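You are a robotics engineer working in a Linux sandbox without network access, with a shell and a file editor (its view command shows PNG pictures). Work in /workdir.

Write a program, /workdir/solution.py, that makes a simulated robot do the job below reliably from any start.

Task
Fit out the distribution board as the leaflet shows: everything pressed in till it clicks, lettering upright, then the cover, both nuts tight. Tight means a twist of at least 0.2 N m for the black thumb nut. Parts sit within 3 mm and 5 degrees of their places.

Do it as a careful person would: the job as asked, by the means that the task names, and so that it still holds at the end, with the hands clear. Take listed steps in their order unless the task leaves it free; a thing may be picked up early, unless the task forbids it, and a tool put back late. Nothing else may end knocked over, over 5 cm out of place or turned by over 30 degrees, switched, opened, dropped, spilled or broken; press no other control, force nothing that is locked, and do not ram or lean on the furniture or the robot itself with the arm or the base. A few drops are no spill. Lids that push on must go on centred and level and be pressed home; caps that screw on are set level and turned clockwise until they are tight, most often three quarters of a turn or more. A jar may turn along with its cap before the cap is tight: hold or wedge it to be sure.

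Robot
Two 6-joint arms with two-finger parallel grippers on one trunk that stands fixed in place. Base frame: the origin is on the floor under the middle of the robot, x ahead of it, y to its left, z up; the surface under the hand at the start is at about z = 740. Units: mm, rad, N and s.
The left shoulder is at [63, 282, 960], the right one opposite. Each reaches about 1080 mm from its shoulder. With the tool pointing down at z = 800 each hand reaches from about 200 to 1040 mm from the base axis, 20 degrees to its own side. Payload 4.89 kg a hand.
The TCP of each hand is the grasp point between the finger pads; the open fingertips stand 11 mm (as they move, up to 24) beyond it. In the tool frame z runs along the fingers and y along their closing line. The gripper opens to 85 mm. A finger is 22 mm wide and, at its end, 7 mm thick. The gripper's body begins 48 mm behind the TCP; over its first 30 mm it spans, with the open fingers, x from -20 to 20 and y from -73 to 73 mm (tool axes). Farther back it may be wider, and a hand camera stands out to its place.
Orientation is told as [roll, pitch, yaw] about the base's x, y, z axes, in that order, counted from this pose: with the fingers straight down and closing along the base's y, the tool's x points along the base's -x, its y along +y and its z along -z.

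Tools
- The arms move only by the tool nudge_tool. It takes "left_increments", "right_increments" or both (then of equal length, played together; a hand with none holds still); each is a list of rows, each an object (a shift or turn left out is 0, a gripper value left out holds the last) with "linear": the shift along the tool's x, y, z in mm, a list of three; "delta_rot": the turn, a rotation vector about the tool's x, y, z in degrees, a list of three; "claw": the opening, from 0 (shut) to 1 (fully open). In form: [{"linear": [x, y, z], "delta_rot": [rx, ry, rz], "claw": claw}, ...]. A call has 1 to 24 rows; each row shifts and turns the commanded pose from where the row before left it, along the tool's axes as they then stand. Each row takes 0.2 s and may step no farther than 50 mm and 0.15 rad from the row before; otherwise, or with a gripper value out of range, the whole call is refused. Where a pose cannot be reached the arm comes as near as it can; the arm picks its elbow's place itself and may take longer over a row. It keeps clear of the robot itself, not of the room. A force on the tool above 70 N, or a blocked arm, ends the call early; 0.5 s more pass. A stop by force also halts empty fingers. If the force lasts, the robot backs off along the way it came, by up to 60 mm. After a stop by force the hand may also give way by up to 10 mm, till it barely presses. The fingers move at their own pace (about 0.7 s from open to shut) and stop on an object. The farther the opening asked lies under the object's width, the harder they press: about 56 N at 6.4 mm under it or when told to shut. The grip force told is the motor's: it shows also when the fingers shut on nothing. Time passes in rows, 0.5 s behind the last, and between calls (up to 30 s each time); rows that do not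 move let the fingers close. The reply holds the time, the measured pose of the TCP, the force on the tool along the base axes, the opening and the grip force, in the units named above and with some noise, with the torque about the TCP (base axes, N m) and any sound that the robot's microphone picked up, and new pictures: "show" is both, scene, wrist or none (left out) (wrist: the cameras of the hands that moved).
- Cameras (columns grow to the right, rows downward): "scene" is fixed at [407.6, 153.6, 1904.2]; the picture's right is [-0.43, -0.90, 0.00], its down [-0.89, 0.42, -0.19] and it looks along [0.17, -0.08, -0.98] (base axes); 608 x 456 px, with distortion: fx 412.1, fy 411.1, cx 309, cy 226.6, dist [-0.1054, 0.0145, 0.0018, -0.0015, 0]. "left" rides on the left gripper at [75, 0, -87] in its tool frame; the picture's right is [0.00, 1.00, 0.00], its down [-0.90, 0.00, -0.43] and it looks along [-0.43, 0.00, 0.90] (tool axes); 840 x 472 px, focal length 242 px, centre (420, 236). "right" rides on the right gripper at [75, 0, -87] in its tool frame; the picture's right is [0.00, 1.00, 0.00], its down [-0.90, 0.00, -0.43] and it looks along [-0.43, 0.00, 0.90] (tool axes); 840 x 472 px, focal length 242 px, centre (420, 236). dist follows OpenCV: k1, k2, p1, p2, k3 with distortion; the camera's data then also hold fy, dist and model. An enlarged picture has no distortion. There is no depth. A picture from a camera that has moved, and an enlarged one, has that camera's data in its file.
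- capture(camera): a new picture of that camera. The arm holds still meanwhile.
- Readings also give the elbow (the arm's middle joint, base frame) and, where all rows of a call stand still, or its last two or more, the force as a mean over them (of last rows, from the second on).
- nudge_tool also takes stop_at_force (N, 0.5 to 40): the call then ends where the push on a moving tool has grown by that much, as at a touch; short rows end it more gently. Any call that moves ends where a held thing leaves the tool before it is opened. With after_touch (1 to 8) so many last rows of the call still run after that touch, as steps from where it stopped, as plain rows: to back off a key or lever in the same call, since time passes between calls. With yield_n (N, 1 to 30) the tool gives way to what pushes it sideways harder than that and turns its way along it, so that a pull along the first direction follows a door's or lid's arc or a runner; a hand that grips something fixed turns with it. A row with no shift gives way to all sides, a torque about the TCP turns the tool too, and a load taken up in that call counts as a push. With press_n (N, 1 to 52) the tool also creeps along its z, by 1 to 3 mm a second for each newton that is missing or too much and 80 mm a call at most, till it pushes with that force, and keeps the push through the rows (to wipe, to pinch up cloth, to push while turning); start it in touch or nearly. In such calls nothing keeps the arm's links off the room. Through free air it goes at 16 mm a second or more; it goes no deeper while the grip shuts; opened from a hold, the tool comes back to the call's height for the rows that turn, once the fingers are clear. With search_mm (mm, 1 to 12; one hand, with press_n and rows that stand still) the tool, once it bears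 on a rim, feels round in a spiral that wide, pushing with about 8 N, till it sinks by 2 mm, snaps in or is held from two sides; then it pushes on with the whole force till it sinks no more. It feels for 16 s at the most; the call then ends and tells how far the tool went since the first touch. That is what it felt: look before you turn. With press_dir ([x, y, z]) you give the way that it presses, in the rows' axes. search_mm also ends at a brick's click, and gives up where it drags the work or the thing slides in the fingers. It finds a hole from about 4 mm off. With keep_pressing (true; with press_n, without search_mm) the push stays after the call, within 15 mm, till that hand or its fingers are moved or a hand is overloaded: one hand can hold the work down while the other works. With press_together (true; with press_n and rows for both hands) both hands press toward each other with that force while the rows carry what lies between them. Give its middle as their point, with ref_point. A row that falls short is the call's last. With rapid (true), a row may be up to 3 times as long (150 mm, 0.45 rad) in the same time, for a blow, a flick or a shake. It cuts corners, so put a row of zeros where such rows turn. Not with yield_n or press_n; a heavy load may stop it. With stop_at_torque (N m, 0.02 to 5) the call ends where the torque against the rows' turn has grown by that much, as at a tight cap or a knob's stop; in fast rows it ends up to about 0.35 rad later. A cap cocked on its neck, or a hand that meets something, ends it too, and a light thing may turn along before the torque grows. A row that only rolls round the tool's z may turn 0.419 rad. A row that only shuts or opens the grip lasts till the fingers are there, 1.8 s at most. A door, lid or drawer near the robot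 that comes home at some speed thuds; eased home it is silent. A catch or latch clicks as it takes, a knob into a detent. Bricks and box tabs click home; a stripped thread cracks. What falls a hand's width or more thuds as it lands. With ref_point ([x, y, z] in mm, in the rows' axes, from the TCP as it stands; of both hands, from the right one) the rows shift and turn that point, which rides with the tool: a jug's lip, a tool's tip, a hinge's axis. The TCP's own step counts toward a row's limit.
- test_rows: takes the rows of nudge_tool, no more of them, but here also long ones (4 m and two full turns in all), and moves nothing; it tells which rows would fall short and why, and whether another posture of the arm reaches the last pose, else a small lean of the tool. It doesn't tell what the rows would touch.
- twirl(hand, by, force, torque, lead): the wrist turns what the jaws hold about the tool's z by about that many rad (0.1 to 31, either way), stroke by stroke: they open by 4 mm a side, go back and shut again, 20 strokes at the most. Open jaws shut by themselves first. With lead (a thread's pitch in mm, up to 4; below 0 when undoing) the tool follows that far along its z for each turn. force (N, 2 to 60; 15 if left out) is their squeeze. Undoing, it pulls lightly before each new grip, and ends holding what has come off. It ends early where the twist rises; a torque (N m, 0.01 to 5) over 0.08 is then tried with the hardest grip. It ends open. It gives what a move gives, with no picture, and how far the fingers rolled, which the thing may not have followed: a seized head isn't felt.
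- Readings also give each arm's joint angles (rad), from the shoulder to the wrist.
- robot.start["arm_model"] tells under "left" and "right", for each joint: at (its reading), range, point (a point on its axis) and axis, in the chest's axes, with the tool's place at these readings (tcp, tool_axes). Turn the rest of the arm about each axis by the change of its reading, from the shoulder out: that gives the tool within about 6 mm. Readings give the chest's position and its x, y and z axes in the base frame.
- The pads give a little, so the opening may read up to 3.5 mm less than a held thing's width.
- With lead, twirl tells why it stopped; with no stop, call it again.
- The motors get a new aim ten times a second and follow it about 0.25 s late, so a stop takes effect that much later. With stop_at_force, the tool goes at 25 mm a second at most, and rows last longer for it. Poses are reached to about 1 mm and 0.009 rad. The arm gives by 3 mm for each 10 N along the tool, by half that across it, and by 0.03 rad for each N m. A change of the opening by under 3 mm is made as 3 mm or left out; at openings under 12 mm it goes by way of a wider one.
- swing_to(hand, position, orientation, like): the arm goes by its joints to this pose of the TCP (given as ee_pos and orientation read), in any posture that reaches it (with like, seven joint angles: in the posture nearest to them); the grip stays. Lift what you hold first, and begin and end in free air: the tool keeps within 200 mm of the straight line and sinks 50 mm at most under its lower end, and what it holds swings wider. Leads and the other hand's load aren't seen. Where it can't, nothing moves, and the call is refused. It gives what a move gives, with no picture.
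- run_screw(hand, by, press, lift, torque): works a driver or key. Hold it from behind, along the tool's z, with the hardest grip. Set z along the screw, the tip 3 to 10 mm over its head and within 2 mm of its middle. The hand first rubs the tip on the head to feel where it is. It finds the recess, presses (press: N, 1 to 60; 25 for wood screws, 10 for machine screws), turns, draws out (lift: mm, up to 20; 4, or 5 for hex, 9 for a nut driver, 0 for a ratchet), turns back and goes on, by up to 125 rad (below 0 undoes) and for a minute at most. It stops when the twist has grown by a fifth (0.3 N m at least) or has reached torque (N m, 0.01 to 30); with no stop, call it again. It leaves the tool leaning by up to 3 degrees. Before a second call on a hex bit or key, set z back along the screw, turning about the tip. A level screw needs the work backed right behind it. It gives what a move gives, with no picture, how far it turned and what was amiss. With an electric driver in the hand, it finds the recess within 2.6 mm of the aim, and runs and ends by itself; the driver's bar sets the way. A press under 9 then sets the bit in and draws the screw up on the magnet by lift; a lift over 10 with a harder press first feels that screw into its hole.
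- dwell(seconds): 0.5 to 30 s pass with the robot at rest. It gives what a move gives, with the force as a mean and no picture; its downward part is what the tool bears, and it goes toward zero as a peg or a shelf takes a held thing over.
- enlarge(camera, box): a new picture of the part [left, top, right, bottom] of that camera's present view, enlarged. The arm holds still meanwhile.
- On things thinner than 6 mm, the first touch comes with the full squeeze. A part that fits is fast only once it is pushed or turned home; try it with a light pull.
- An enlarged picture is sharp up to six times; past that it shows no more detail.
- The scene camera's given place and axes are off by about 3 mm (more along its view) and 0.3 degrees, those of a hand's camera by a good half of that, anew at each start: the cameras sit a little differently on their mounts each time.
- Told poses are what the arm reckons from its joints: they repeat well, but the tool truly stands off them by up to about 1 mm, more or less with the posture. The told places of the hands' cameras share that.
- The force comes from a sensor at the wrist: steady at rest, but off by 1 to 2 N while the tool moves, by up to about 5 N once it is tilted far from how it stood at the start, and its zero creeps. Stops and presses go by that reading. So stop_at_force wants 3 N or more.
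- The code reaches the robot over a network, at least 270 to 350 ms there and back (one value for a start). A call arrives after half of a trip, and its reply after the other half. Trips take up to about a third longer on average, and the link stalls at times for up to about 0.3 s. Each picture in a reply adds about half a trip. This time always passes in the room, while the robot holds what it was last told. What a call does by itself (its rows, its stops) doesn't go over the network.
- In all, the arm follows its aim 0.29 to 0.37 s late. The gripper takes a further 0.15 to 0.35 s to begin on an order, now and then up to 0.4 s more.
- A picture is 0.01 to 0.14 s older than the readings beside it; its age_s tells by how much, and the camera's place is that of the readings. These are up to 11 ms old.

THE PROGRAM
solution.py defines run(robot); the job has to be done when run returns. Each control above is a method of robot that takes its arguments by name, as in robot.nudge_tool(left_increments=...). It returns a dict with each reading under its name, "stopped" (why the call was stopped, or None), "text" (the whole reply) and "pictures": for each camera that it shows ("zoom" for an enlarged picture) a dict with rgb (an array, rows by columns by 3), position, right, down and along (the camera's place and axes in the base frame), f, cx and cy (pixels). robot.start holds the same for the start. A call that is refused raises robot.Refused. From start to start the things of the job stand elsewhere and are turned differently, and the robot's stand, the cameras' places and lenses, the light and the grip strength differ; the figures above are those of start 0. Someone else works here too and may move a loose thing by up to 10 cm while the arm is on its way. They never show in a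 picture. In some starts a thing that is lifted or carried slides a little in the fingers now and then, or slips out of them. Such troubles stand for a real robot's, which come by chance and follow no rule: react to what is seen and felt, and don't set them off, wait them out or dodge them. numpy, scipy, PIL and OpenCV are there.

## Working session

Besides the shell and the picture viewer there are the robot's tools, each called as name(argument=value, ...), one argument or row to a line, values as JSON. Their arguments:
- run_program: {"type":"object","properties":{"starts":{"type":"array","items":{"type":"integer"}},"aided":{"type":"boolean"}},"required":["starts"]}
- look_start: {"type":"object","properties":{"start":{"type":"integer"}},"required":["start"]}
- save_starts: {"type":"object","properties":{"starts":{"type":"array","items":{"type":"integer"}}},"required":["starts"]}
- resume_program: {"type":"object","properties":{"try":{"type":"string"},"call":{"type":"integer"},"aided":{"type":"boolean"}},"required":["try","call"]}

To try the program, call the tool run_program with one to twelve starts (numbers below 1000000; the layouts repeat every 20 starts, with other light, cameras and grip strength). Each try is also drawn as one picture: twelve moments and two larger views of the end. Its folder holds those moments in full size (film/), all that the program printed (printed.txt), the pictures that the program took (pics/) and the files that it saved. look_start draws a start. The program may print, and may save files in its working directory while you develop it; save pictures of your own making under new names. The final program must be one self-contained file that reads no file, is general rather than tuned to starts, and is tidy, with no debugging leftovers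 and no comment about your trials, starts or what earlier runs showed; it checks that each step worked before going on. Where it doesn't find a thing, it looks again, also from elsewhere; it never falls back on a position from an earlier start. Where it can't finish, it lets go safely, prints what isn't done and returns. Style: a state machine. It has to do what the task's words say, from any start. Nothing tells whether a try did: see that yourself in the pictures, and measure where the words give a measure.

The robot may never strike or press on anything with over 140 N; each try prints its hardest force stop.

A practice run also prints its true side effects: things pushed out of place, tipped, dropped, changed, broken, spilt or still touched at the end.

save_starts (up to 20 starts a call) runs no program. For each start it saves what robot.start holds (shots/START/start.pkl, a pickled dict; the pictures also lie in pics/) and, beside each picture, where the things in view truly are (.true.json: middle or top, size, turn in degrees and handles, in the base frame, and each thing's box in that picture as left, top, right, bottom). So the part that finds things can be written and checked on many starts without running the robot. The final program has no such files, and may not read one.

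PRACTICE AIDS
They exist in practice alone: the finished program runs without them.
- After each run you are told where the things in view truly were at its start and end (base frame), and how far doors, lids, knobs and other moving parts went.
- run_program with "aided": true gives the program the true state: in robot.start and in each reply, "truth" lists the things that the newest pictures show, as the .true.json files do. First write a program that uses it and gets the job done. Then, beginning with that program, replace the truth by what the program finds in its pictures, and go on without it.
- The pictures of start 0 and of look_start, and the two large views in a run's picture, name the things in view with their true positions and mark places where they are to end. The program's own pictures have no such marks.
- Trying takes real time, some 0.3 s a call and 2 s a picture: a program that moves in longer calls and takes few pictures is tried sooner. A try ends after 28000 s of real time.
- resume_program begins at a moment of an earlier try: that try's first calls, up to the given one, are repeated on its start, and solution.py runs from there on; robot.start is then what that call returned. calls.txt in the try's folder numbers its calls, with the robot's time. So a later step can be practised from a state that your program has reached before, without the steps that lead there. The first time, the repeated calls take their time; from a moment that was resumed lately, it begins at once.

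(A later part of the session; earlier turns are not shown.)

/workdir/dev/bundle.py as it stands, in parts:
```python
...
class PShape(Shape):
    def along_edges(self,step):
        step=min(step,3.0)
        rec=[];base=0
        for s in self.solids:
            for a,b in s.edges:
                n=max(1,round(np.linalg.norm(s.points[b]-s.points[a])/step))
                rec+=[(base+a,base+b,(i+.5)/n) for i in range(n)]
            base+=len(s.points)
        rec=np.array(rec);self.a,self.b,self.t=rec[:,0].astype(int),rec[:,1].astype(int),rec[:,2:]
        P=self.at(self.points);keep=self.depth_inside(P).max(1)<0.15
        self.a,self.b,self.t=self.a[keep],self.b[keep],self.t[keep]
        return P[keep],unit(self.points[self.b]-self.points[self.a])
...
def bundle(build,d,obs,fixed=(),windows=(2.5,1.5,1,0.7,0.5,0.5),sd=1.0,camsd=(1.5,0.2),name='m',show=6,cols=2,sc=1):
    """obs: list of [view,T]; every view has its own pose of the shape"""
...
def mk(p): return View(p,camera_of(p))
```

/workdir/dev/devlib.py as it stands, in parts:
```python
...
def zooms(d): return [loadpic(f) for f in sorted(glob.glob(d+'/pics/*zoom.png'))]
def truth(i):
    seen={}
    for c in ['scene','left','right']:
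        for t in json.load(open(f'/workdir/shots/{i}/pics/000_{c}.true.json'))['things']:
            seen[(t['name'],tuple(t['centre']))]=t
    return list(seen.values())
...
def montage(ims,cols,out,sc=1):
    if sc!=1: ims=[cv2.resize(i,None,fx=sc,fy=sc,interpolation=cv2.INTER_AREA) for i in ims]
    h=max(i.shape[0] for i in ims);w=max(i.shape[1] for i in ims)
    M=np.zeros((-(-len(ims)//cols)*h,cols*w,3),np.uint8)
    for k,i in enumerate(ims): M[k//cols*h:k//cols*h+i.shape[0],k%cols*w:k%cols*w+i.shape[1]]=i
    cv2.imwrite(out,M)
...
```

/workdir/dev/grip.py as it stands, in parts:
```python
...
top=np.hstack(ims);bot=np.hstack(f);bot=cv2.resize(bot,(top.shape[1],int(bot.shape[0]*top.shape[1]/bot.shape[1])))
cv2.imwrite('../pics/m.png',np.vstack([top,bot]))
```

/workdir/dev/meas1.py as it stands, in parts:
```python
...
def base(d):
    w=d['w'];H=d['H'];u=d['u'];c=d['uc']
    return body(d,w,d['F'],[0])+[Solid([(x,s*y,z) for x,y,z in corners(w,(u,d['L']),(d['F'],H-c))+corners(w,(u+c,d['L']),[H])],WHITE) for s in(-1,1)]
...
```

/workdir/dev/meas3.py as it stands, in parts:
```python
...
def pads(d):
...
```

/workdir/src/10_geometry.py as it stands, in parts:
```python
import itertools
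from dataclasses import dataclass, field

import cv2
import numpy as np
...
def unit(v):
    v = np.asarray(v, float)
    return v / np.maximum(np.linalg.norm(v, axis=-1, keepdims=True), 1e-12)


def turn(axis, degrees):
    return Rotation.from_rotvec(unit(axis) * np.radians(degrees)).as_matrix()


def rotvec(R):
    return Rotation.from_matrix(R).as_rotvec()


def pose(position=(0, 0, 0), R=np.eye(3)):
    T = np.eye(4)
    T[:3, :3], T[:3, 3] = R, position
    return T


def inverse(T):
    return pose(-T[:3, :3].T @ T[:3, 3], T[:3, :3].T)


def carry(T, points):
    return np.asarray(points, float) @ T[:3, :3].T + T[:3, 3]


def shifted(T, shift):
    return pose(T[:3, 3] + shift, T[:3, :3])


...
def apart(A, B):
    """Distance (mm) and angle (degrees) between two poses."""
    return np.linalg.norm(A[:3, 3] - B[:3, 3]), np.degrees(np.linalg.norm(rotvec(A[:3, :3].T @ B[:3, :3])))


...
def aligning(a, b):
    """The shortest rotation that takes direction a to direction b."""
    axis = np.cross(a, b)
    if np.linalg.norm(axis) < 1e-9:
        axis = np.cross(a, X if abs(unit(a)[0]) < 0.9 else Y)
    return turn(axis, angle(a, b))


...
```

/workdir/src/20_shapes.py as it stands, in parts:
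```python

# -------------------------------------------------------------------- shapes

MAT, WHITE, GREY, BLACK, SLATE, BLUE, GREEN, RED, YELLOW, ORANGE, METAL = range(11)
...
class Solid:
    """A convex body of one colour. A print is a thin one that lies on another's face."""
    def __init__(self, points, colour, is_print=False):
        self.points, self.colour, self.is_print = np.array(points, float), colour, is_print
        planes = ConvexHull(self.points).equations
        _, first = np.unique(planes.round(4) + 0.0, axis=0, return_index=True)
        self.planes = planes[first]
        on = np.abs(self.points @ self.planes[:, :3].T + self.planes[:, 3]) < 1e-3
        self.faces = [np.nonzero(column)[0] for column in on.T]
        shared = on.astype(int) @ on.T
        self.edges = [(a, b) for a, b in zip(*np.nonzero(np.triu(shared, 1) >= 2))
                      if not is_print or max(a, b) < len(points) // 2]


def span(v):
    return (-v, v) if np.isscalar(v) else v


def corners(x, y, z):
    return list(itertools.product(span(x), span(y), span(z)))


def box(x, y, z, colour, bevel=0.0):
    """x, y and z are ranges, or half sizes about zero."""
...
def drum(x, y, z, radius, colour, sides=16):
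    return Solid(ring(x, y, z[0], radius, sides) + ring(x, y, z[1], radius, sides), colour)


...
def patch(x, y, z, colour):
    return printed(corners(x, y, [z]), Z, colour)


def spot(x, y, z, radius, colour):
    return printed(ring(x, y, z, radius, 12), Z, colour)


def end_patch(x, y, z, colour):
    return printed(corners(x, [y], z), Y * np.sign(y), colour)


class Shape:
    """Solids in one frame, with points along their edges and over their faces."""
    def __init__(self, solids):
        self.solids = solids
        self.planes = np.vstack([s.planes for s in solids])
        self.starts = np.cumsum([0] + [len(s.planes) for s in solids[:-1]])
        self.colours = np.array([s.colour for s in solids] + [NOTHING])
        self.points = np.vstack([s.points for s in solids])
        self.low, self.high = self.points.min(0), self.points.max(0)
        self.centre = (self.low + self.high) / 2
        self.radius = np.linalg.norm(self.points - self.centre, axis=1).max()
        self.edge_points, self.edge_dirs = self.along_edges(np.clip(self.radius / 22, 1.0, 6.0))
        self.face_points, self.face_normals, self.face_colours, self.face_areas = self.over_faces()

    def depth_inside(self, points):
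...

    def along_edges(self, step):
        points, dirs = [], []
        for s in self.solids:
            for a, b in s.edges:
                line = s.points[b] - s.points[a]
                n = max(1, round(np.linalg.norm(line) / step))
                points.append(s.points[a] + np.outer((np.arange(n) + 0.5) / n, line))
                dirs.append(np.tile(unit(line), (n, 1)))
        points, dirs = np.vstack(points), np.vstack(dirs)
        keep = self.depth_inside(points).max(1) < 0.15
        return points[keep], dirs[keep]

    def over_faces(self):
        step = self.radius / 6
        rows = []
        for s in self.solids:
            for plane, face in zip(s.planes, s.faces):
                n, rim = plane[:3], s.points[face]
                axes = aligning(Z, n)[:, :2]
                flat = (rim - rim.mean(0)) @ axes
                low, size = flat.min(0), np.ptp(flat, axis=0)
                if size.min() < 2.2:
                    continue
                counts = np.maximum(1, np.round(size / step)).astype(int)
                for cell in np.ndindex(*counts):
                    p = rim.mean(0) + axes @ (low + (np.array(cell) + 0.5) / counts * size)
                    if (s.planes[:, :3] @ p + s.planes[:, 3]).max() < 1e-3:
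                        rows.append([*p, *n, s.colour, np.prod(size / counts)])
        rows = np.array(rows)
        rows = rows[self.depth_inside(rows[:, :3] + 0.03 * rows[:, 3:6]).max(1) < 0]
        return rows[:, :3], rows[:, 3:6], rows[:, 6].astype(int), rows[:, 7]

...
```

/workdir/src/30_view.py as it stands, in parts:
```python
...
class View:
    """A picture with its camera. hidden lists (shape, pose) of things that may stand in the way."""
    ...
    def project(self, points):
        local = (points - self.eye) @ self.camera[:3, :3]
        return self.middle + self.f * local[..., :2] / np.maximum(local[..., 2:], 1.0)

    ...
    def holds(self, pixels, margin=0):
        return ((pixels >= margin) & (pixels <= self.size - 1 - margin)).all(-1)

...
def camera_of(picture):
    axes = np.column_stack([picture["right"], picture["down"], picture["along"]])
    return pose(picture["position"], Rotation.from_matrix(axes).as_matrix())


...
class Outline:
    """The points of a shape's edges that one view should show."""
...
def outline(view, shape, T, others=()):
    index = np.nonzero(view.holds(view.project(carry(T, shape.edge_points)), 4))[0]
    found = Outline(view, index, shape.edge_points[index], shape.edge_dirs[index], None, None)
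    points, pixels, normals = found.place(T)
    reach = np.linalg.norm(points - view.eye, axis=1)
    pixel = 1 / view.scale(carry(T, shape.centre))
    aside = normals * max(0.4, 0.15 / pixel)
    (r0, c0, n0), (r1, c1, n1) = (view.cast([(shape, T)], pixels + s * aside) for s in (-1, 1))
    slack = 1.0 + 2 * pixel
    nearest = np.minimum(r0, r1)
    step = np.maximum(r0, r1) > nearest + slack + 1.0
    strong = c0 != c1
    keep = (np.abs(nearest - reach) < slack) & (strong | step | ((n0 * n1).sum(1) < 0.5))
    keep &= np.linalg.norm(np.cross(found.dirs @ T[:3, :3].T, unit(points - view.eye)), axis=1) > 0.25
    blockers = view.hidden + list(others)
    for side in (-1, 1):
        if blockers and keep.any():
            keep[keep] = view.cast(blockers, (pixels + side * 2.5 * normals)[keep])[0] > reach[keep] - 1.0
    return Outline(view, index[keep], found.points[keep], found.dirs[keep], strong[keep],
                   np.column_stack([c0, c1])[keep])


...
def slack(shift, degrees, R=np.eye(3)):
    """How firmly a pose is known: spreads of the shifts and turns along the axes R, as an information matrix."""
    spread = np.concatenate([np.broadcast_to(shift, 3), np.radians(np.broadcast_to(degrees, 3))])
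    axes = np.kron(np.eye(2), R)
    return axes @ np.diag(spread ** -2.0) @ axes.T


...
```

```bash
cd /workdir; python3 - <<'E'
import re
s=open('src/10_geometry.py').read()
s=s.replace('''import itertools
from dataclasses import dataclass, field
''','''import itertools
from dataclasses import dataclass, field
from functools import cached_property, lru_cache
''')
s=s.replace('''# -------------------------------------------------------------------- shapes
''','''class Blocks:
    """Boxes that stand for a body when room is checked: their poses and half sizes."""

    def __init__(self, poses=(), halves=()):
        self.poses, self.halves = np.reshape(poses, (-1, 4, 4)), np.reshape(halves, (-1, 3))

    def __add__(self, other):
        return Blocks(np.vstack([self.poses, other.poses]), np.vstack([self.halves, other.halves]))

    def at(self, T):
        """The boxes carried to one pose, or to each of several."""
        T = np.reshape(T, (-1, 1, 4, 4))
        return Blocks(T @ self.poses, np.tile(self.halves, (len(T), 1)))

    def gaps(self, other, most=30.0):
        """For each box: its gap to the nearest of the other's, below zero where they overlap."""
        gaps = np.full(len(self.poses), most)
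        spread = [(np.abs(b.poses[:, :3, :3]) * b.halves[:, None]).sum(2) for b in (self, other)]
        between = np.abs(self.poses[:, None, :3, 3] - other.poses[:, :3, 3]) - spread[0][:, None] - spread[1]
        i, j = np.nonzero(between.max(2) < most)
        A, B = self.poses[i, :3, :3].swapaxes(1, 2), other.poses[j, :3, :3].swapaxes(1, 2)
        axes = np.hstack([A, B, unit(np.cross(A[:, :, None], B[:, None]) + 1e-9 * Z).reshape(-1, 9, 3)])
        sides = np.hstack([A * self.halves[i, :, None], B * other.halves[j, :, None]])
        offset = self.poses[i, :3, 3:] - other.poses[j, :3, 3:]
        np.minimum.at(gaps, i, (np.abs(axes @ offset)[..., 0] - np.abs(axes @ sides.swapaxes(1, 2)).sum(2)).max(1))
        return gaps


def block(points, R=np.eye(3)):
    """The box with the axes R round these points."""
    local = np.array(points, float) @ R
    return Blocks(pose(R @ (local.min(0) + local.max(0)) / 2, R), np.ptp(local, axis=0) / 2)


# -------------------------------------------------------------------- shapes
''')
open('src/10_geometry.py','w').write(s)
s=open('src/20_shapes.py').read()
s=s.replace('''                      if not is_print or max(a, b) < len(points) // 2]
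''','''                      if not is_print or max(a, b) < len(points) // 2]

    def block(self):
        ways = [np.eye(3)] + [aligning(Z, plane[:3]) for plane in self.planes]
        return min((block(self.points, R) for R in ways), key=lambda b: round(b.halves.prod()))
''')
s=s.replace('''        self.edge_points, self.edge_dirs = self.along_edges(np.clip(self.radius / 22, 1.0, 6.0))
        self.face_points, self.face_normals, self.face_colours, self.face_areas = self.over_faces()
''','''
    @cached_property
    def blocks(self):
        return sum((s.block() for s in self.solids if not s.is_print), Blocks())
''')
s=s.replace('''    def along_edges(self, step):
        points, dirs = [], []
''','''    @cached_property
    def edges(self):
        """Points on the edges, and the edges' directions there."""
        step = np.clip(self.radius / 22, 1.0, 6.0)
        points, dirs = [], []
''')
s=s.replace('''    def over_faces(self):
        step''','''    @cached_property
    def faces(self):
        """Points on the faces, with the normal, colour and area of each."""
        step''')
open('src/20_shapes.py','w').write(s)
s=open('src/30_view.py').read()
s=s.replace('''    index = np.nonzero(view.holds(view.project(carry(T, shape.edge_points)), 4))[0]
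    found = Outline(view, index, shape.edge_points[index], shape.edge_dirs[index], None, None)
''','''    index = np.nonzero(view.holds(view.project(carry(T, shape.edges[0])), 4))[0]
    found = Outline(view, index, shape.edges[0][index], shape.edges[1][index], None, None)
''')
open('src/30_view.py','w').write(s)
s=open('dev/bundle.py').read()
s=s.replace('''    def along_edges(self,step):
        step=min(step,3.0)
''','''    def __init__(self,solids):
        super().__init__(solids); self.edges=self.along_edges(np.clip(self.radius/22,1,6)); self.edge_points=self.edges[0]
    def along_edges(self,step):
        step=min(step,3.0)
''')
open('dev/bundle.py','w').write(s)
E
cat > src/25_parts.py <<'E'


# --------------------------------------------------------------------- parts
# A part's frame, as it sits in the board: x along the rail, y to the back, z up from its underside.

def module_body(half, top):
    """A rail module's white body: two feet, the rail's groove between them, and a yellow tab in front."""
    solids = [box(half, 41, (5, top), WHITE), end_patch(5.1, -41, (1, 4.65), YELLOW)]
    foot = np.array(corners(half - 1.5, (19.2, 41), [0]) + corners(half, (17.7, 41), (1.5, 5)))
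    for s in (-1, 1):
        solids.append(Solid(foot * (1, s, 1), WHITE))
        solids += [end_patch((x - 4.6, x + 4.6), s * 41, (16, 28), BLACK) for x in ((0,) if half < 10 else (-9, 9))]
    return solids


def switch_shape(half, colour, toggle, screws, slots):
    return Shape(module_body(half, 44)
                 + [box(half, 22.45, (43, 66), colour, 0.9), box(half - 3, (-16, -8), (65, 73), toggle, 0.9),
                    patch(half - 1.5, (7.55, 18.7), 66, WHITE)]
                 + [spot(x, y, 44, 4.25, GREY) for x, y in screws]
                 + [patch((x - 3.6, x + 3.6), (-34, -30), 44, BLACK) for x in slots])


def base_shape():
    prong = np.array(corners(8.8, (22.6, 41), (22, 42.7)) + corners(8.8, (23.9, 41), [44]))
    return Shape(module_body(8.8, 22) + [Solid(prong * (1, s, 1), WHITE) for s in (-1, 1)])


def cartridge_shape():
    return Shape([box(8.6, 22.45, (0, 44), ORANGE), patch(7.1, (7.35, 16.35), 44, WHITE),
                  patch(4, (-12, -4), 44, GREEN)])


def bar_shape(colour):
    return Shape([Solid(corners(34, 6.9, [0]) + corners(35, 7.9, (1, 17.7)), colour),
                  box(32.4, 4.8, (17.7, 25), METAL)])


def busbar_shape():
    return Shape([box(43.1, 8.05, (8.85, 20), BLACK), box(18.1, (-26, -8), (0, 20), BLACK),
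                  patch(40.1, 1.55, 20, METAL)]
                 + [box((x - 2.6, x + 2.6), 1, (0, 8.85), METAL) for x in range(-36, 37, 18)])


def walls(x, y, z, thickness, centre=(0, 0)):
    low, high = np.array(centre) - (x, y), np.array(centre) + (x, y)
    return [box(*ranges, z, WHITE) for ranges in (
        ((low[0], high[0]), (low[1], low[1] + thickness)), ((low[0], high[0]), (high[1] - thickness, high[1])),
        ((low[0], low[0] + thickness), (low[1], high[1])), ((high[0] - thickness, high[0]), (low[1], high[1])))]


STUDS = ((-97, -66), (97, -66))


def cover_shape():
    lid = [box(x, y, (44.5, 47), WHITE) for x, y in (
        (115, (23.25, 93)), (115, (-93, -23.25)), ((-115, -81.6), 93), ((81.6, 115), 93))]
    return Shape(walls(115, 93, (0, 47), 2.5) + lid + [spot(x, y, 47, 4, BLACK) for x, y in STUDS]
                 + [box(29.7, (36.2, 49.8), (45, 65), GREY, 1.5), patch(39.9, (63, 80.8), 47, YELLOW)])


def nut_shape():
    return Shape([drum(0, 0, (2, 16), 12.7, BLACK, 24), drum(0, 0, (0, 2), 9, BLACK), spot(0, 0, 16, 4.7, METAL)])


def board_shape():
    solids = [box(133, 109, (0, 6), SLATE), box(115, 93, (6, 10), WHITE), patch(55, (-108, -97.8), 6, WHITE)]
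    solids += walls(115, 93, (6, 26), 3.5) + walls(111.3, 89.7, (25, 29), 2.3)
    for s, colour, (x, y) in zip((-1, 1), (BLUE, GREEN), STUDS):
        solids += [box(sorted((s * 81.5, s * 89)), 20, (10, 34), BLACK),
                   box(81.5, sorted((s * 12.5, s * 17.5)), (16.5, 17.5), METAL),
                   patch((s * 45 - 9.9, s * 45 + 9.9), (45.2, 55), 10, colour),
                   drum(x, y, (10, 70.5), 8.1, WHITE), drum(x, y, (70.5, 83.5), 3, METAL)]
        solids += walls(38.55, 11.6, (10, 16), 2.25, (s * 45, 68))
    return Shape(solids)
E
cd dev; cat > meas4.py <<'E'
from bundle import *
def leaflet(d):
    R=turn(X,90-d['lean']); T=pose([0,-96,d['z']],R)
    return [Solid(carry(T,corners(d['w'],(0,d['h']),(-d['t'],0))),WHITE)]
obs=[]
for i in range(20):
    L=[t for t in truth(i) if 'leaflet' in t['name']]
    if not L: continue
    L=L[0];Zs=zooms(f'../data/s{i}')
    T=pose([*L['centre'][:2],740],turn(Z,L['yaw']))
    print(i,L['centre'],L['size'],L['yaw'])
    obs+=[[mk(Zs[k]),T] for k in (8,1,4,7)]
d=bundle(leaflet,dict(lean=27,z=2,w=210,h=297,t=4),obs[:40],[],name='m',sd=3,windows=(6,4,3,2,1.5,1),show=8,cols=2,sc=0.9)
E
python3 meas4.py
```

```text
0 [950.0, -29.0, 873.0] [420.0, 193.0, 265.0] -96.0
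1 [853.0, -74.0, 873.0] [420.0, 193.0, 265.0] -88.0
3 [854.0, -33.0, 873.0] [420.0, 193.0, 265.0] -87.0
9 [971.0, -78.0, 873.0] [420.0, 193.0, 265.0] -90.0
13 [879.0, -40.0, 873.0] [420.0, 193.0, 265.0] -90.0/workdir/src/30_view.py:103: RuntimeWarning: Mean of empty slice.
  reach = max(window * view.scale(points.mean(0)), 2.0)
numpy/_core/_methods.py:136: RuntimeWarning: invalid value encountered in divide
  ret = um.true_divide(
Traceback (most recent call last):
  File "/workdir/dev/meas4.py", line 13, in <module>
    d=bundle(leaflet,dict(lean=27,z=2,w=210,h=297,t=4),obs[:40],[],name='m',sd=3,windows=(6,4,3,2,1.5,1),show=8,cols=2,sc=0.9)
  File "/workdir/dev/bundle.py", line 31, in bundle
    l=outline(v,sh,T);off,w=find_edges(l,T,win);pts,_,nr=l.place(T)
                            ~~~~~~~~~~^^^^^^^^^
  File "/workdir/src/30_view.py", line 105, in find_edges
    steps = np.arange(-np.ceil(reach / pace) - 2, np.ceil(reach / pace) + 3) * pace
            ~~~~~~~~~^^^^^^^^^^^^^^^^^^^^^^^^^^^^^^^^^^^^^^^^^^^^^^^^^^^^^^^
ValueError: arange: cannot compute length
```

View /workdir/pics/m.png

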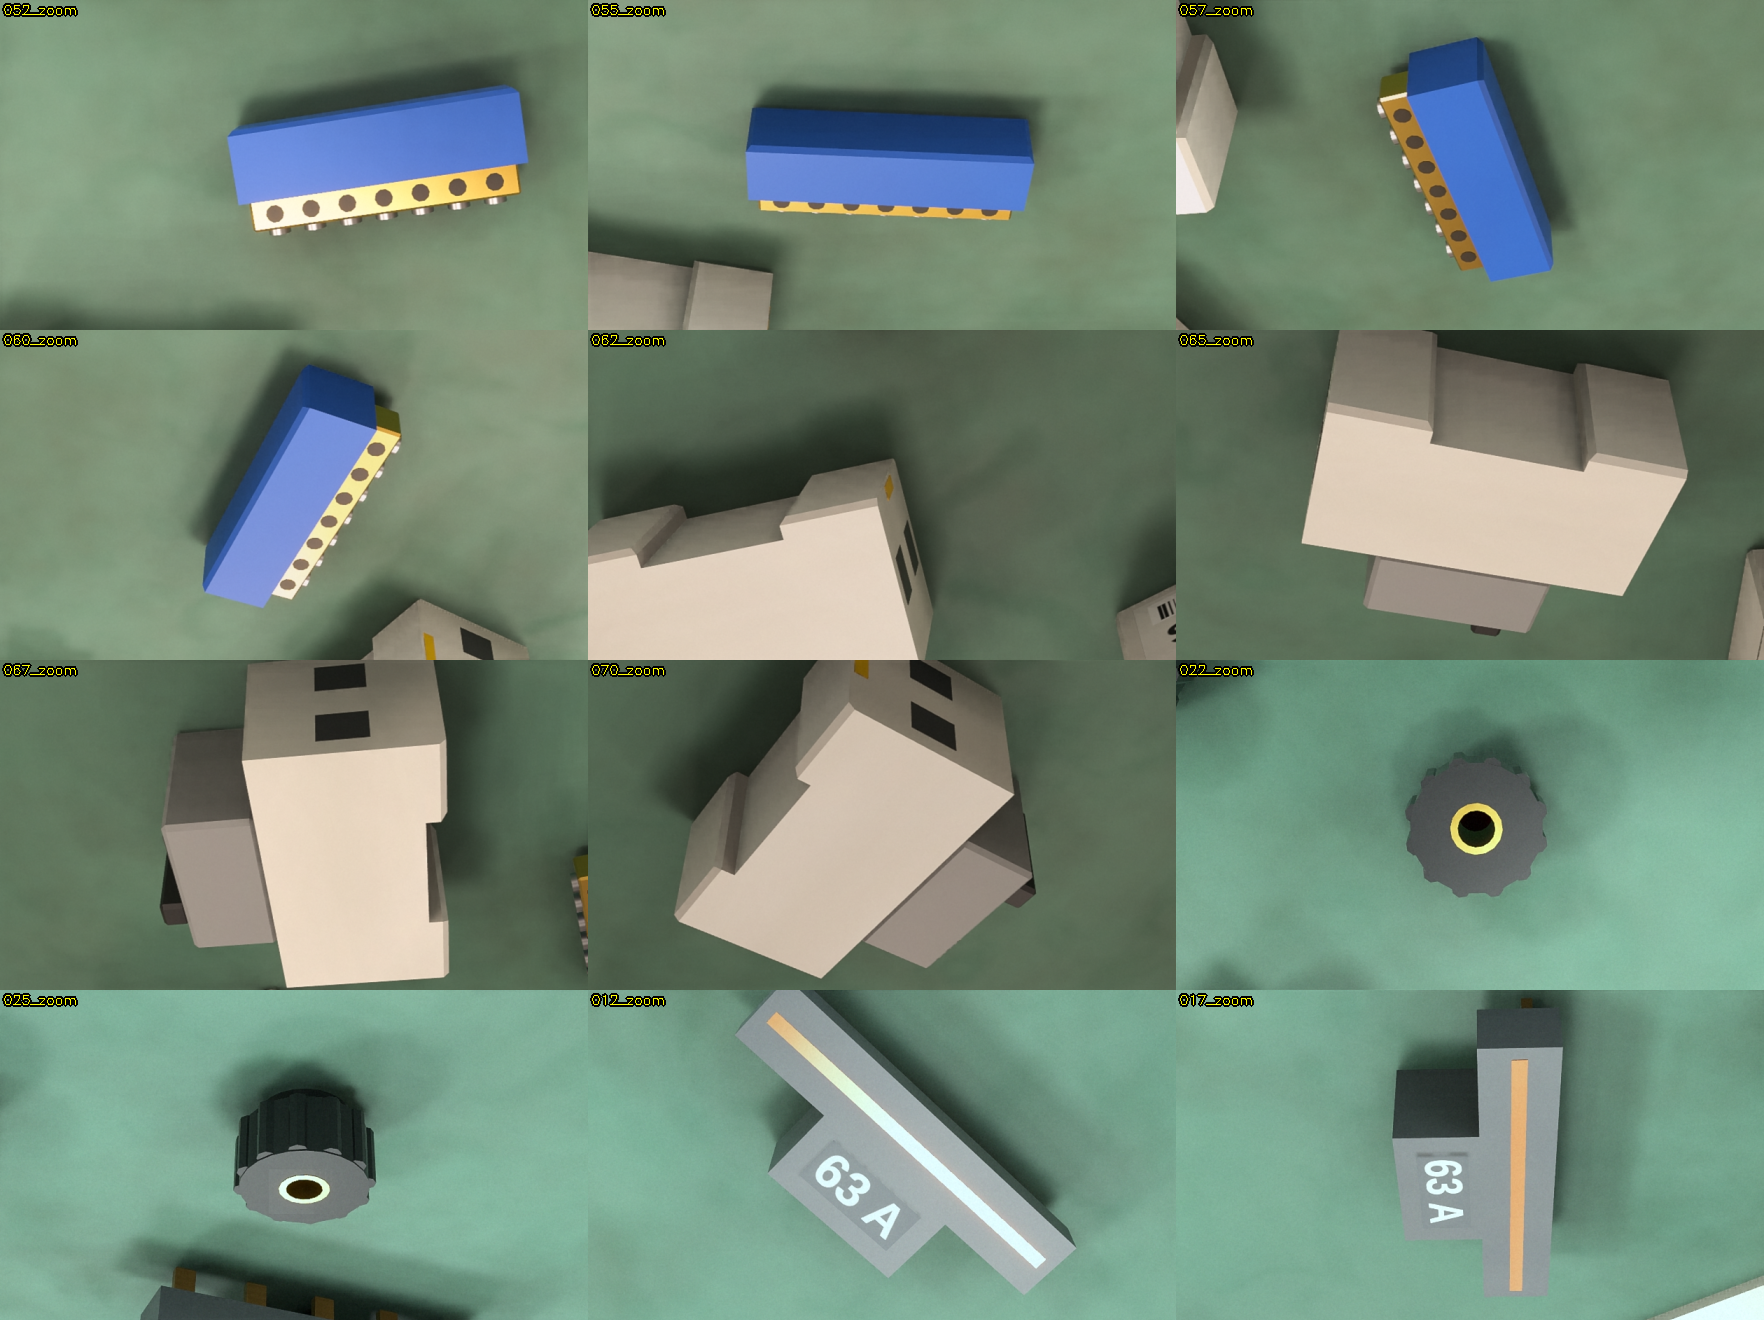

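```bash
cd /workdir/dev; rm ../pics/m.png; cat > t.py <<'E'
from devlib import *
ims=[]
for i in range(20):
    im=zooms(f'../data/s{i}')[8]['rgb'][::-1,::-1,::-1].copy(); cv2.putText(im,str(i),(3,34),0,1.2,(0,0,255),3); ims.append(im)
    print(i,[t['name'] for t in truth(i) if not any(k in t['name'] for k in('breaker','bar','surge','nut','cover','switch','trip'))],end='; ')
montage(ims,4,'../pics/m.png',0.55)
E
python3 t.py
```

```text
0 ['board leaflet']; 1 ['board leaflet']; 2 []; 3 ['board leaflet']; 4 []; 5 []; 6 []; 7 []; 8 []; 9 ['board leaflet']; 10 []; 11 ['grey clamp', 'grey clamp']; 12 []; 13 ['board leaflet']; 14 []; 15 []; 16 []; 17 []; 18 []; 19 []; 
```

View /workdir/pics/m.png

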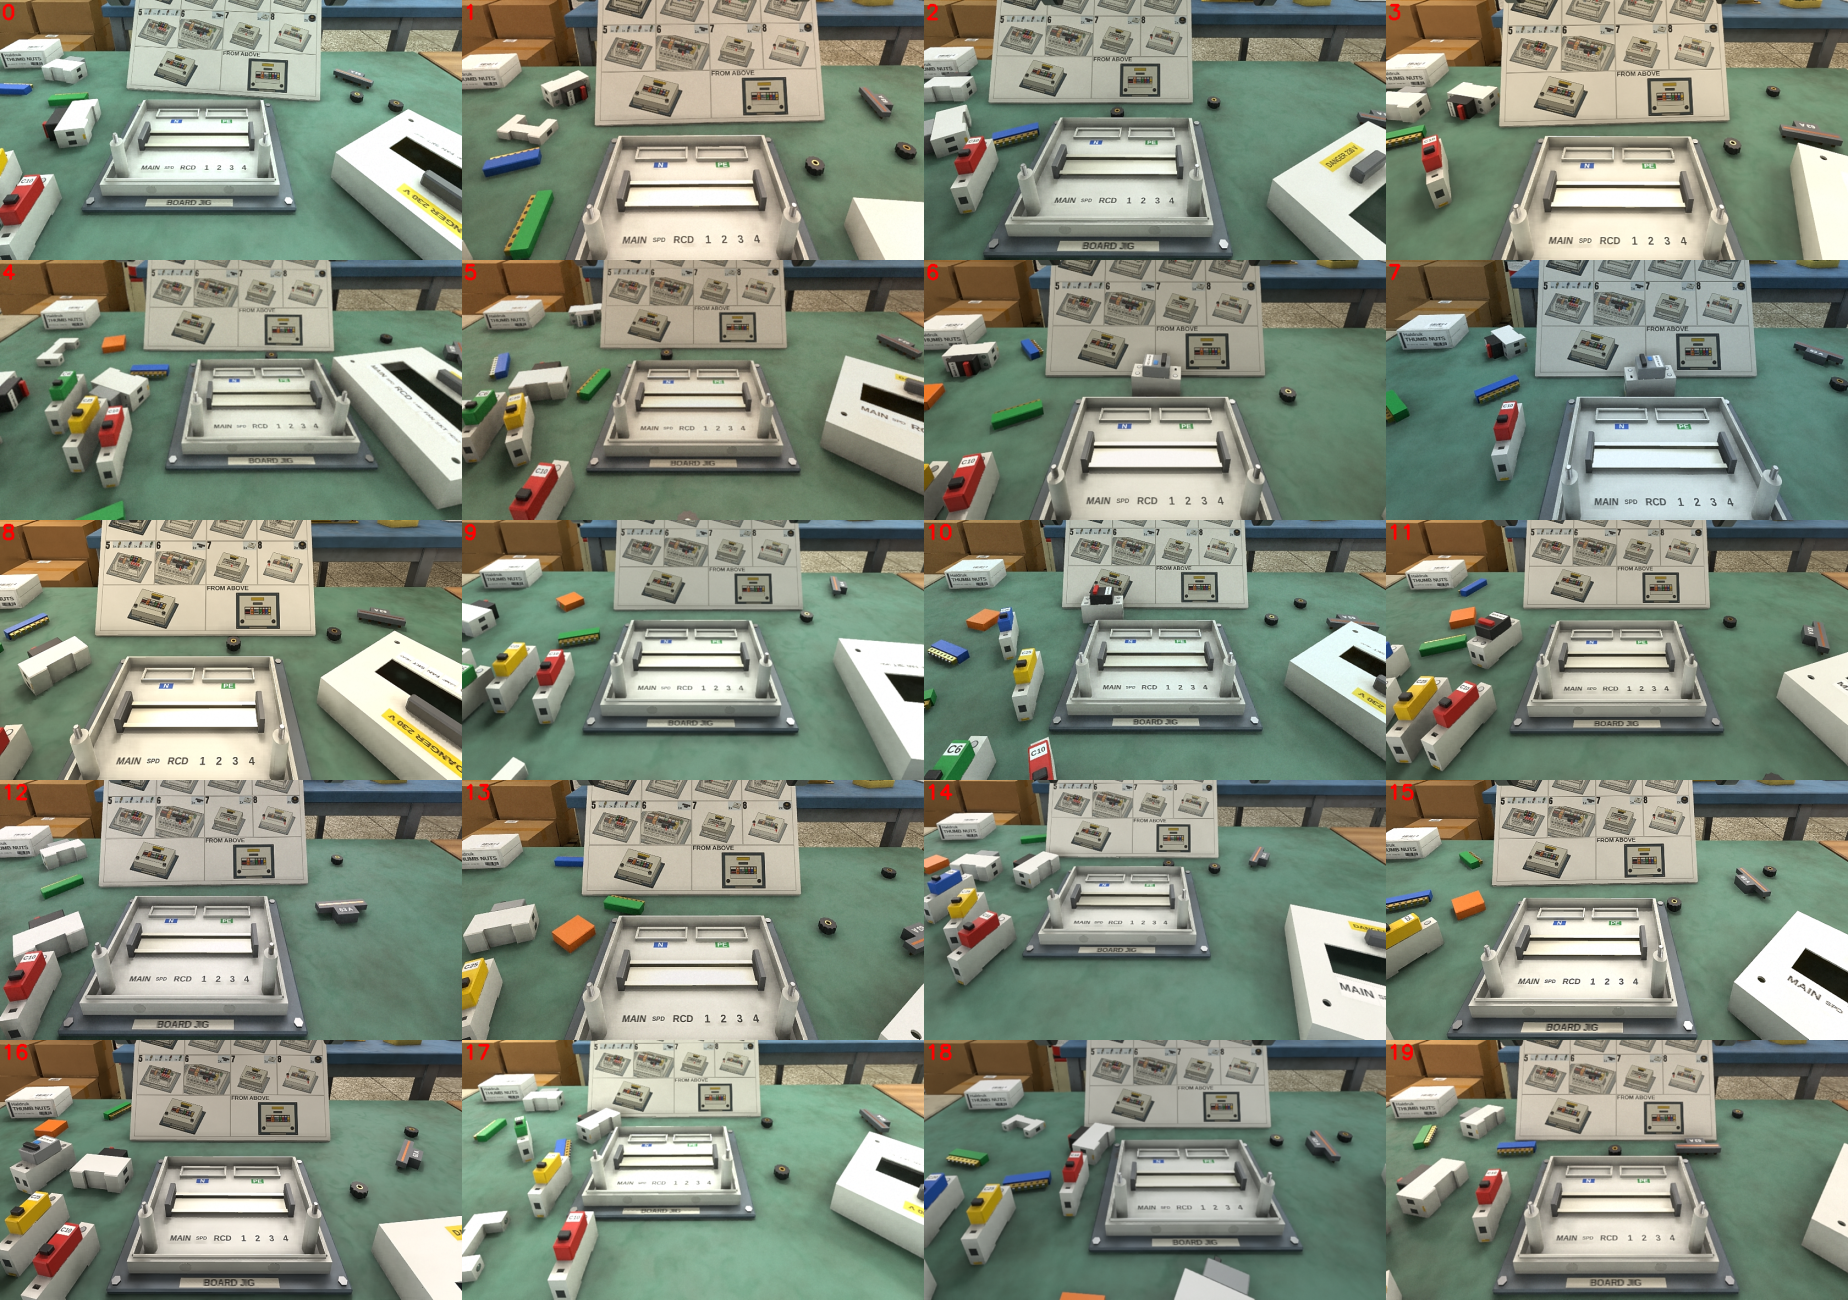

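```bash
cd /workdir/dev; sed -i 's/obs+=\[\[mk(Zs\[k\]),T\] for k in (8,1,4,7)\]/obs+=[[mk(Zs[k]),T] for k in (8,1,2,4,7) if len(outline(mk(Zs[k]),Shape(leaflet(dict(lean=27,z=2,w=210,h=297,t=4))),T).points)>30]/; s/show=8/show=6/; s/sc=0.9/sc=0.8/' meas4.py; python3 meas4.py 2>&1 | tail -3
```

```text
13 [879.0, -40.0, 873.0] [420.0, 193.0, 265.0] -90.0
m lean=29.86(0.07), z=5.55(0.52), w=210.39(0.24), h=297.00(3.00), t=0.00(0.04)
  view offsets [-0.5  1.2  0.7] [1.8 1.1 0.6] [-0.5  1.8  1. ] [0.7 0.2 2.1] [1.2 1.3 1.4] [-2.7  0.3 -2. ] [-2.   0.3 -0.2] [1.6 0.7 1.1]
```

View /workdir/pics/m.png

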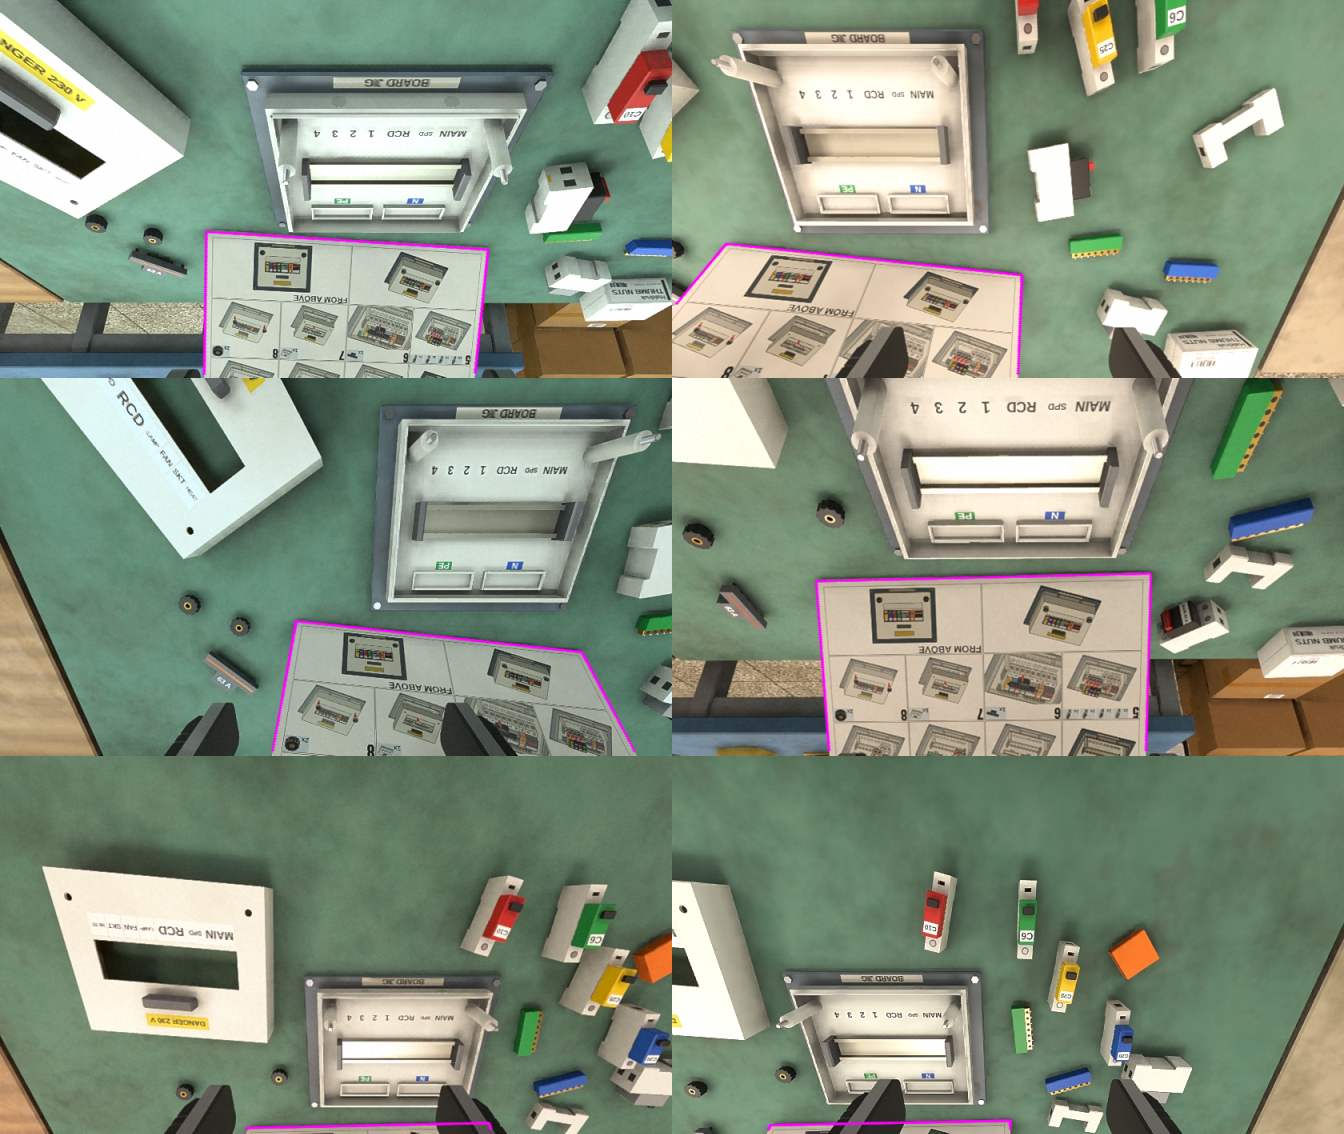

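```bash
cd /workdir; cat >> src/25_parts.py <<'E'


SHEET = pose((0, -96, 5), turn(X, 60))


def leaflet_shape():
    return Shape([Solid(carry(SHEET, corners(210, (0, 297), (-1, 0))), WHITE)])
E
cat > src/40_arm.py <<'E'


# ---------------------------------------------------------------------- arms

OPEN = 85.0
DOWN = np.diag([-1.0, 1.0, -1.0])


def tip(opening):
    """How far the fingertips stand beyond the TCP."""
    return np.sqrt(57.15 ** 2 - (opening / 2 - 4.9) ** 2) - 32


@lru_cache(None)
def gripper_shape(opening):
    """The gripper in the tool's frame; its first two solids are the pads."""
    h, end = opening / 2, tip(opening)
    finger = [(11, (h, h + 7), (end - 37.5, end)), (7.5, (h + 7, h + 14.5), (end - 45, end - 6)),
              (19.5, (h, h + 35), (-50, end - 36))]
    return Shape([box(x, sorted(s * np.array(y)), z, BLACK) for x, y, z in finger for s in (-1, 1)]
                 + [box(20, 75, (-98, -47), BLACK), box(42, 42, (-300, -98), BLACK),
                    box((-54, 65), 15, (-118, -80), BLACK), box((65, 100), 15, (-117, -88), BLACK)])


def open_pads_shape():
    """The fully open pads as the hand's camera sees them."""
    rim = [(s * (6.25 + 4.75 * np.cos(a)), 6.25 + 4.75 * np.sin(a))
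           for s in (-1, 1) for a in np.linspace(0, np.pi / 2, 5)] + [(11, -26.5), (-11, -26.5)]
    return Shape([Solid([(x, s * y, z) for x, z in rim for y in layer], colour)
                  for s in (-1, 1) for layer, colour in (((42.7, 44.23), BLACK), ((44.23, 49.31), GREY))])


def frames(x, y, positions):
    T = np.tile(np.eye(4), (len(positions), 1, 1))
    T[:, :3] = np.stack([x, y, np.cross(x, y), positions], axis=2)
    return T


class Arm:
    """One arm's reach and links, in the posture that it starts in. Poses come in stacks."""
    UPPER, FORE, SIDE, WRIST, TOOL = 425.0, 392.0, 134.0, 100.0, 242.0

    def __init__(self, side, start):
        self.side, self.sign = side, 1 if side == "left" else -1
        self.base = np.add(start["chest position"], start["arm_model"][side]["point"][0])

    def bearings(self, positions, approaches):
        """The wrist's middle, the arm's direction, the normal of its plane and the wrist's outward axis."""
        wrist = positions - self.TOOL * approaches
        x, y, _ = (wrist - self.base).T
        phi = np.arctan2(y, x) + self.sign * np.arcsin(self.SIDE / np.maximum(np.hypot(x, y), self.SIDE))
        radial = np.column_stack([np.cos(phi), np.sin(phi), 0 * phi])
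        lateral = np.cross(Z, radial)
        return wrist, radial, lateral, unit(np.cross(approaches, lateral))

    def rolls(self, T):
        """The last joint's angle: zero with the camera toward the robot."""
        outward = self.bearings(T[:, :3, 3], T[:, :3, 2])[3]
        return np.arctan2((T[:, :3, 0] * np.cross(T[:, :3, 2], outward)).sum(1), -(T[:, :3, 0] * outward).sum(1))

    def poses(self, positions, approaches, rolls):
        outward = self.bearings(positions, approaches)[3]
        x = np.sin(rolls)[:, None] * np.cross(approaches, outward) - np.cos(rolls)[:, None] * outward
        return frames(x, np.cross(approaches, x), positions)

    def stretch(self, T):
        """The distance from the shoulder to the forearm's end."""
        wrist, radial, _, outward = self.bearings(T[:, :3, 3], T[:, :3, 2])
        end = wrist - self.WRIST * outward - self.base
        return np.hypot((end * radial).sum(1), end[:, 2])

    def reaches(self, T):
        lateral, stretch = self.bearings(T[:, :3, 3], T[:, :3, 2])[2], self.stretch(T)
        return ((stretch < 805) & (stretch > 230) & (np.abs((T[:, :3, 2] * lateral).sum(1)) < 0.9)
                & (np.abs(self.rolls(T)) < np.radians(170)))

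    def links(self, T):
        wrist, radial, lateral, outward = self.bearings(T[:, :3, 3], T[:, :3, 2])
        knuckle = wrist - self.WRIST * outward
        end = knuckle + self.sign * self.SIDE * lateral
        far = np.minimum(self.stretch(T), self.UPPER + self.FORE)
        lean = (np.arctan2(((end - self.base) * radial).sum(1), end[:, 2] - self.base[2])
                - np.arccos(np.clip((self.UPPER ** 2 + far ** 2 - self.FORE ** 2) / (2 * self.UPPER * far), -1, 1)))
        elbow = self.base + self.UPPER * (np.sin(lean)[:, None] * radial + np.cos(lean)[:, None] * Z)
        links = [(frames(unit(end - elbow), lateral, (end + elbow) / 2), (self.FORE / 2 + 42, 45, 42)),
                 (frames(outward, lateral, (end + knuckle) / 2), (42, self.SIDE / 2 + 50, 42)),
                 (frames(outward, lateral, (wrist + knuckle) / 2), (self.WRIST / 2 + 55, 42, 42))]
        return Blocks(np.stack([poses for poses, _ in links], axis=1), np.tile([h for _, h in links], (len(T), 1)))

    def glide(self, A, B, pace):
        """Poses from A to B, at most pace mm apart, on which the last joint stays within its range."""
        rolls = self.rolls(np.array([A, B]))
        count = max(1, int(np.ceil(apart(A, B)[0] / pace)))
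        while True:
            t = np.linspace(0, 1, count + 1)[:, None]
            T = self.poses(A[:3, 3] + t * (B[:3, 3] - A[:3, 3]), unit(A[:3, 2] + t * (B[:3, 2] - A[:3, 2])),
                           rolls[0] + t[:, 0] * (rolls[1] - rolls[0]))
            turned = np.linalg.norm(rotvec(T[:-1, :3, :3].swapaxes(1, 2) @ T[1:, :3, :3]), axis=1).max()
            if turned <= 0.14:
                return T[1:]
            count = int(np.ceil(count * turned / 0.135))


class Hand(Arm):
    """An arm with its gripper and camera, and the calls that work them."""

    def __init__(self, side, robot, readings):
        super().__init__(side, robot.start)
        self.robot, self.readings = robot, readings
        picture = robot.start["pictures"][side]
        self.whole = View(picture, inverse(self.pose) @ camera_of(picture))
        self.mount_error = np.eye(4)
        self.load = None

    def reading(self, name):
        return np.array(self.readings[f"{self.side}_{name}"], float)

    @property
    def pose(self):
        return pose(self.reading("ee_pos"), Rotation.from_euler("xyz", self.reading("orientation")).as_matrix() @ DOWN)

    @property
    def opening(self):
        return float(np.clip(self.reading("opening"), 0, OPEN))

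    def note(self, reply):
        self.readings.update({key: value for key, value in reply.items() if key != "pictures"})
        return reply

    def rows(self, poses):
        steps = [inverse(a) @ b for a, b in zip([self.pose, *poses], poses)]
        return [{"linear": s[:3, 3].tolist(), "delta_rot": np.degrees(rotvec(s[:3, :3])).tolist()} for s in steps]

    def send(self, rows, **options):
        return self.note(self.robot.nudge_tool(**{f"{self.side}_increments": rows}, **options))

    def follow(self, poses, opening=None, **options):
        """Runs through the poses, and returns the last reply."""
        for first in range(0, len(poses), 24):
            rows = self.rows(poses[first:first + 24])
            if opening is not None:
                rows[0]["claw"] = opening / OPEN
            reply = self.send(rows, **options)
            if reply["stopped"]:
                break
        return reply

    def straight(self, goal, pace=30.0, **options):
        return self.follow(self.glide(self.pose, goal, pace), **options)

    def grip(self, opening):
        return self.send([{"claw": float(np.clip(opening / OPEN, 0, 1))}])

    def picture(self, frame):
        picture = self.robot.enlarge(camera=self.side, box=[float(v) for v in frame])["pictures"]["zoom"]
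        return View(picture, camera_of(picture) @ self.mount_error, [(gripper_shape(round(self.opening)), self.pose)])

    def look(self, points):
        """A picture, enlarged as far as it still holds these points."""
        size = self.whole.size
        pixels = np.clip(self.whole.project(carry(inverse(self.pose), points)), 0, size)
        extent = size * np.clip(((np.ptp(pixels, axis=0) + 12) / size).max(), 1 / 5, 1)
        corner = np.clip((pixels.min(0) + pixels.max(0) - extent) / 2, 0, size - extent)
        return self.picture([*corner, *(corner + extent)])

    def calibrate(self):
        """Finds from the open fingers how the camera truly sits on the gripper."""
        view = self.picture([260, 200, 580, 380])
        view.hidden = []
        found = fit(open_pads_shape(), self.pose, [view], slack(1.2, 0.15), (4, 2.5, 1.5, 0.8, 0.5))
        if found.quality > 0.4:
            self.mount_error = self.mount_error @ inverse(view.camera) @ self.pose @ inverse(found.T) @ view.camera
        return found
E
cat > dev/build.sh <<'E'
#!/bin/bash
# usage: build.sh upto [extra files]
cd /workdir; up=$1; shift
: > solution.py
for f in src/[0-9]*.py; do n=$(basename $f | cut -c1-2); [ $n -le $up ] && cat $f >> solution.py; done
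for f in "$@"; do cat $f >> solution.py; done
python3 -m py_compile solution.py && wc -l solution.py
E
chmod +x dev/build.sh
cat > dev/p5.py <<'E'

np.set_printoptions(suppress=True,precision=2,linewidth=170)
def show(T): return f"{T[:3,3].round(2)} rot {np.degrees(rotvec(T[:3,:3])).round(2)}"
def say(h,r,tag):
    print(tag,h.pose[:3,3].round(2),h.reading('contact_force'),h.reading('ft_torque'),h.opening,h.reading('grasp_force'),'|',r['stopped'],'|',[l for l in r['text'].split('\n') if not l.startswith(('left_','right_','chest','time'))],{k:v for k,v in r.items() if not k.startswith(('left_','right_','chest','time','text','stopped','pictures'))})
def run(robot):
    rd=dict(robot.start);L=Hand('left',robot,rd);R=Hand('right',robot,rd)
    R.straight(pose((450,-480,1080),DOWN),45)
    f=L.calibrate();print('cal',f.quality,show(L.mount_error))
    L.straight(pose((400,60,900),DOWN),45)
    for w in(85,45,18,0):
        L.straight(pose((400,60,740+tip(w)+8),DOWN),opening=w);L.grip(w)
        r=L.straight(shifted(L.pose,-14*Z),0.6,stop_at_force=4);say(L,r,f'touch {w} {740+tip(w):.1f}')
    L.straight(pose((400,60,900),DOWN),opening=85)
    bs=board_shape();B=pose((707.5,12,740),turn(Z,-90))
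    L.straight(pose((640,12,930),DOWN))
    f=fit(bs,B,[L.look(carry(B,bs.points))],slack(3,(0.3,0.3,2)),(5,3,1.5,0.8));B=f.T;print('board',f.quality,show(B))
    for name,col,xy,yaw,x,off in(('blue',BLUE,(500,229),-87,54,(0,0)),('red',RED,(572,186),None,-20,(0,0))):
        sh=switch_shape(8.8,col,BLACK,[(0,32)],[0])
        yaw=yaw if yaw is not None else [t for t in robot.start['truth'] if t['name']=='red breaker'][0]['yaw']
        P=pose((*xy,740),turn(Z,yaw))
        G=pose((3,0,45.5+tip(44)),np.column_stack([X,-Y,-Z]))
        L.straight(shifted(P@G,100*Z),opening=85)
        f=fit(sh,P,[L.look(carry(P,sh.points))],slack((3,3,1),(0.3,0.3,3)));P=f.T;print('part',f.quality,show(P))
        L.straight(shifted(P@G,30*Z),opening=56);r=L.straight(P@G,4,stop_at_force=5);say(L,r,'down')
        r=L.grip(0);say(L,r,'grip')
        r=L.straight(shifted(L.pose,90*Z),15);say(L,r,'lift')
        S=B@pose((x,0,12.5))
        L.straight(shifted(S@G,90*Z));L.straight(shifted(S@G,25*Z))
        for k in range(2):
            v=L.look(np.vstack([carry(L.pose@inverse(G),sh.points),carry(B,corners(95,60,[10]))]))
            f=fit(sh,L.pose@inverse(G),[v],slack((2,0.5,2),(0.5,3,0.5),S[:3,:3]));G=inverse(f.T)@L.pose;print('held',f.quality,show(inverse(G)),f.spread)
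            fb=fit(bs,B,[v],slack(2,0.3),others=[(sh,f.T)]);B=fb.T;print('board',fb.quality,show(B),fb.spread)
            S=B@pose((x,0,12.5))
            L.straight(shifted(S@G,12*Z))
            print('err',show(inverse(shifted(S@G,12*Z))@L.pose))
        print('seat tcp',(S@G)[:3,3])
        if name=='blue':
            for k in range(26):
                r=L.send([{'linear':[0,0,1.0]}]);say(L,r,f'step{k}')
                if abs(L.reading('contact_force')[2])>45:break
        else:
            r=L.straight(shifted(S@G,-3*Z),0.7,stop_at_force=5);say(L,r,'touch')
            r=L.send([{}]*10,press_n=45);say(L,r,'press')
            r=L.send([{}]*2);say(L,r,'still')
        r=L.grip(56);say(L,r,'open')
        r=L.straight(shifted(L.pose,80*Z),opening=None);say(L,r,'up');L.grip(85)
        v=L.look(carry(B,corners(95,60,[10,80])))
        f=fit(sh,S,[v],slack(2,1),others=[(bs,B)]);fb=fit(bs,B,[v],slack(2,0.3),others=[(sh,f.T)]);print('seated',f.quality,show(inverse(fb.T)@f.T))
E
dev/build.sh 40 dev/p5.py
```

```text
698 solution.py
```

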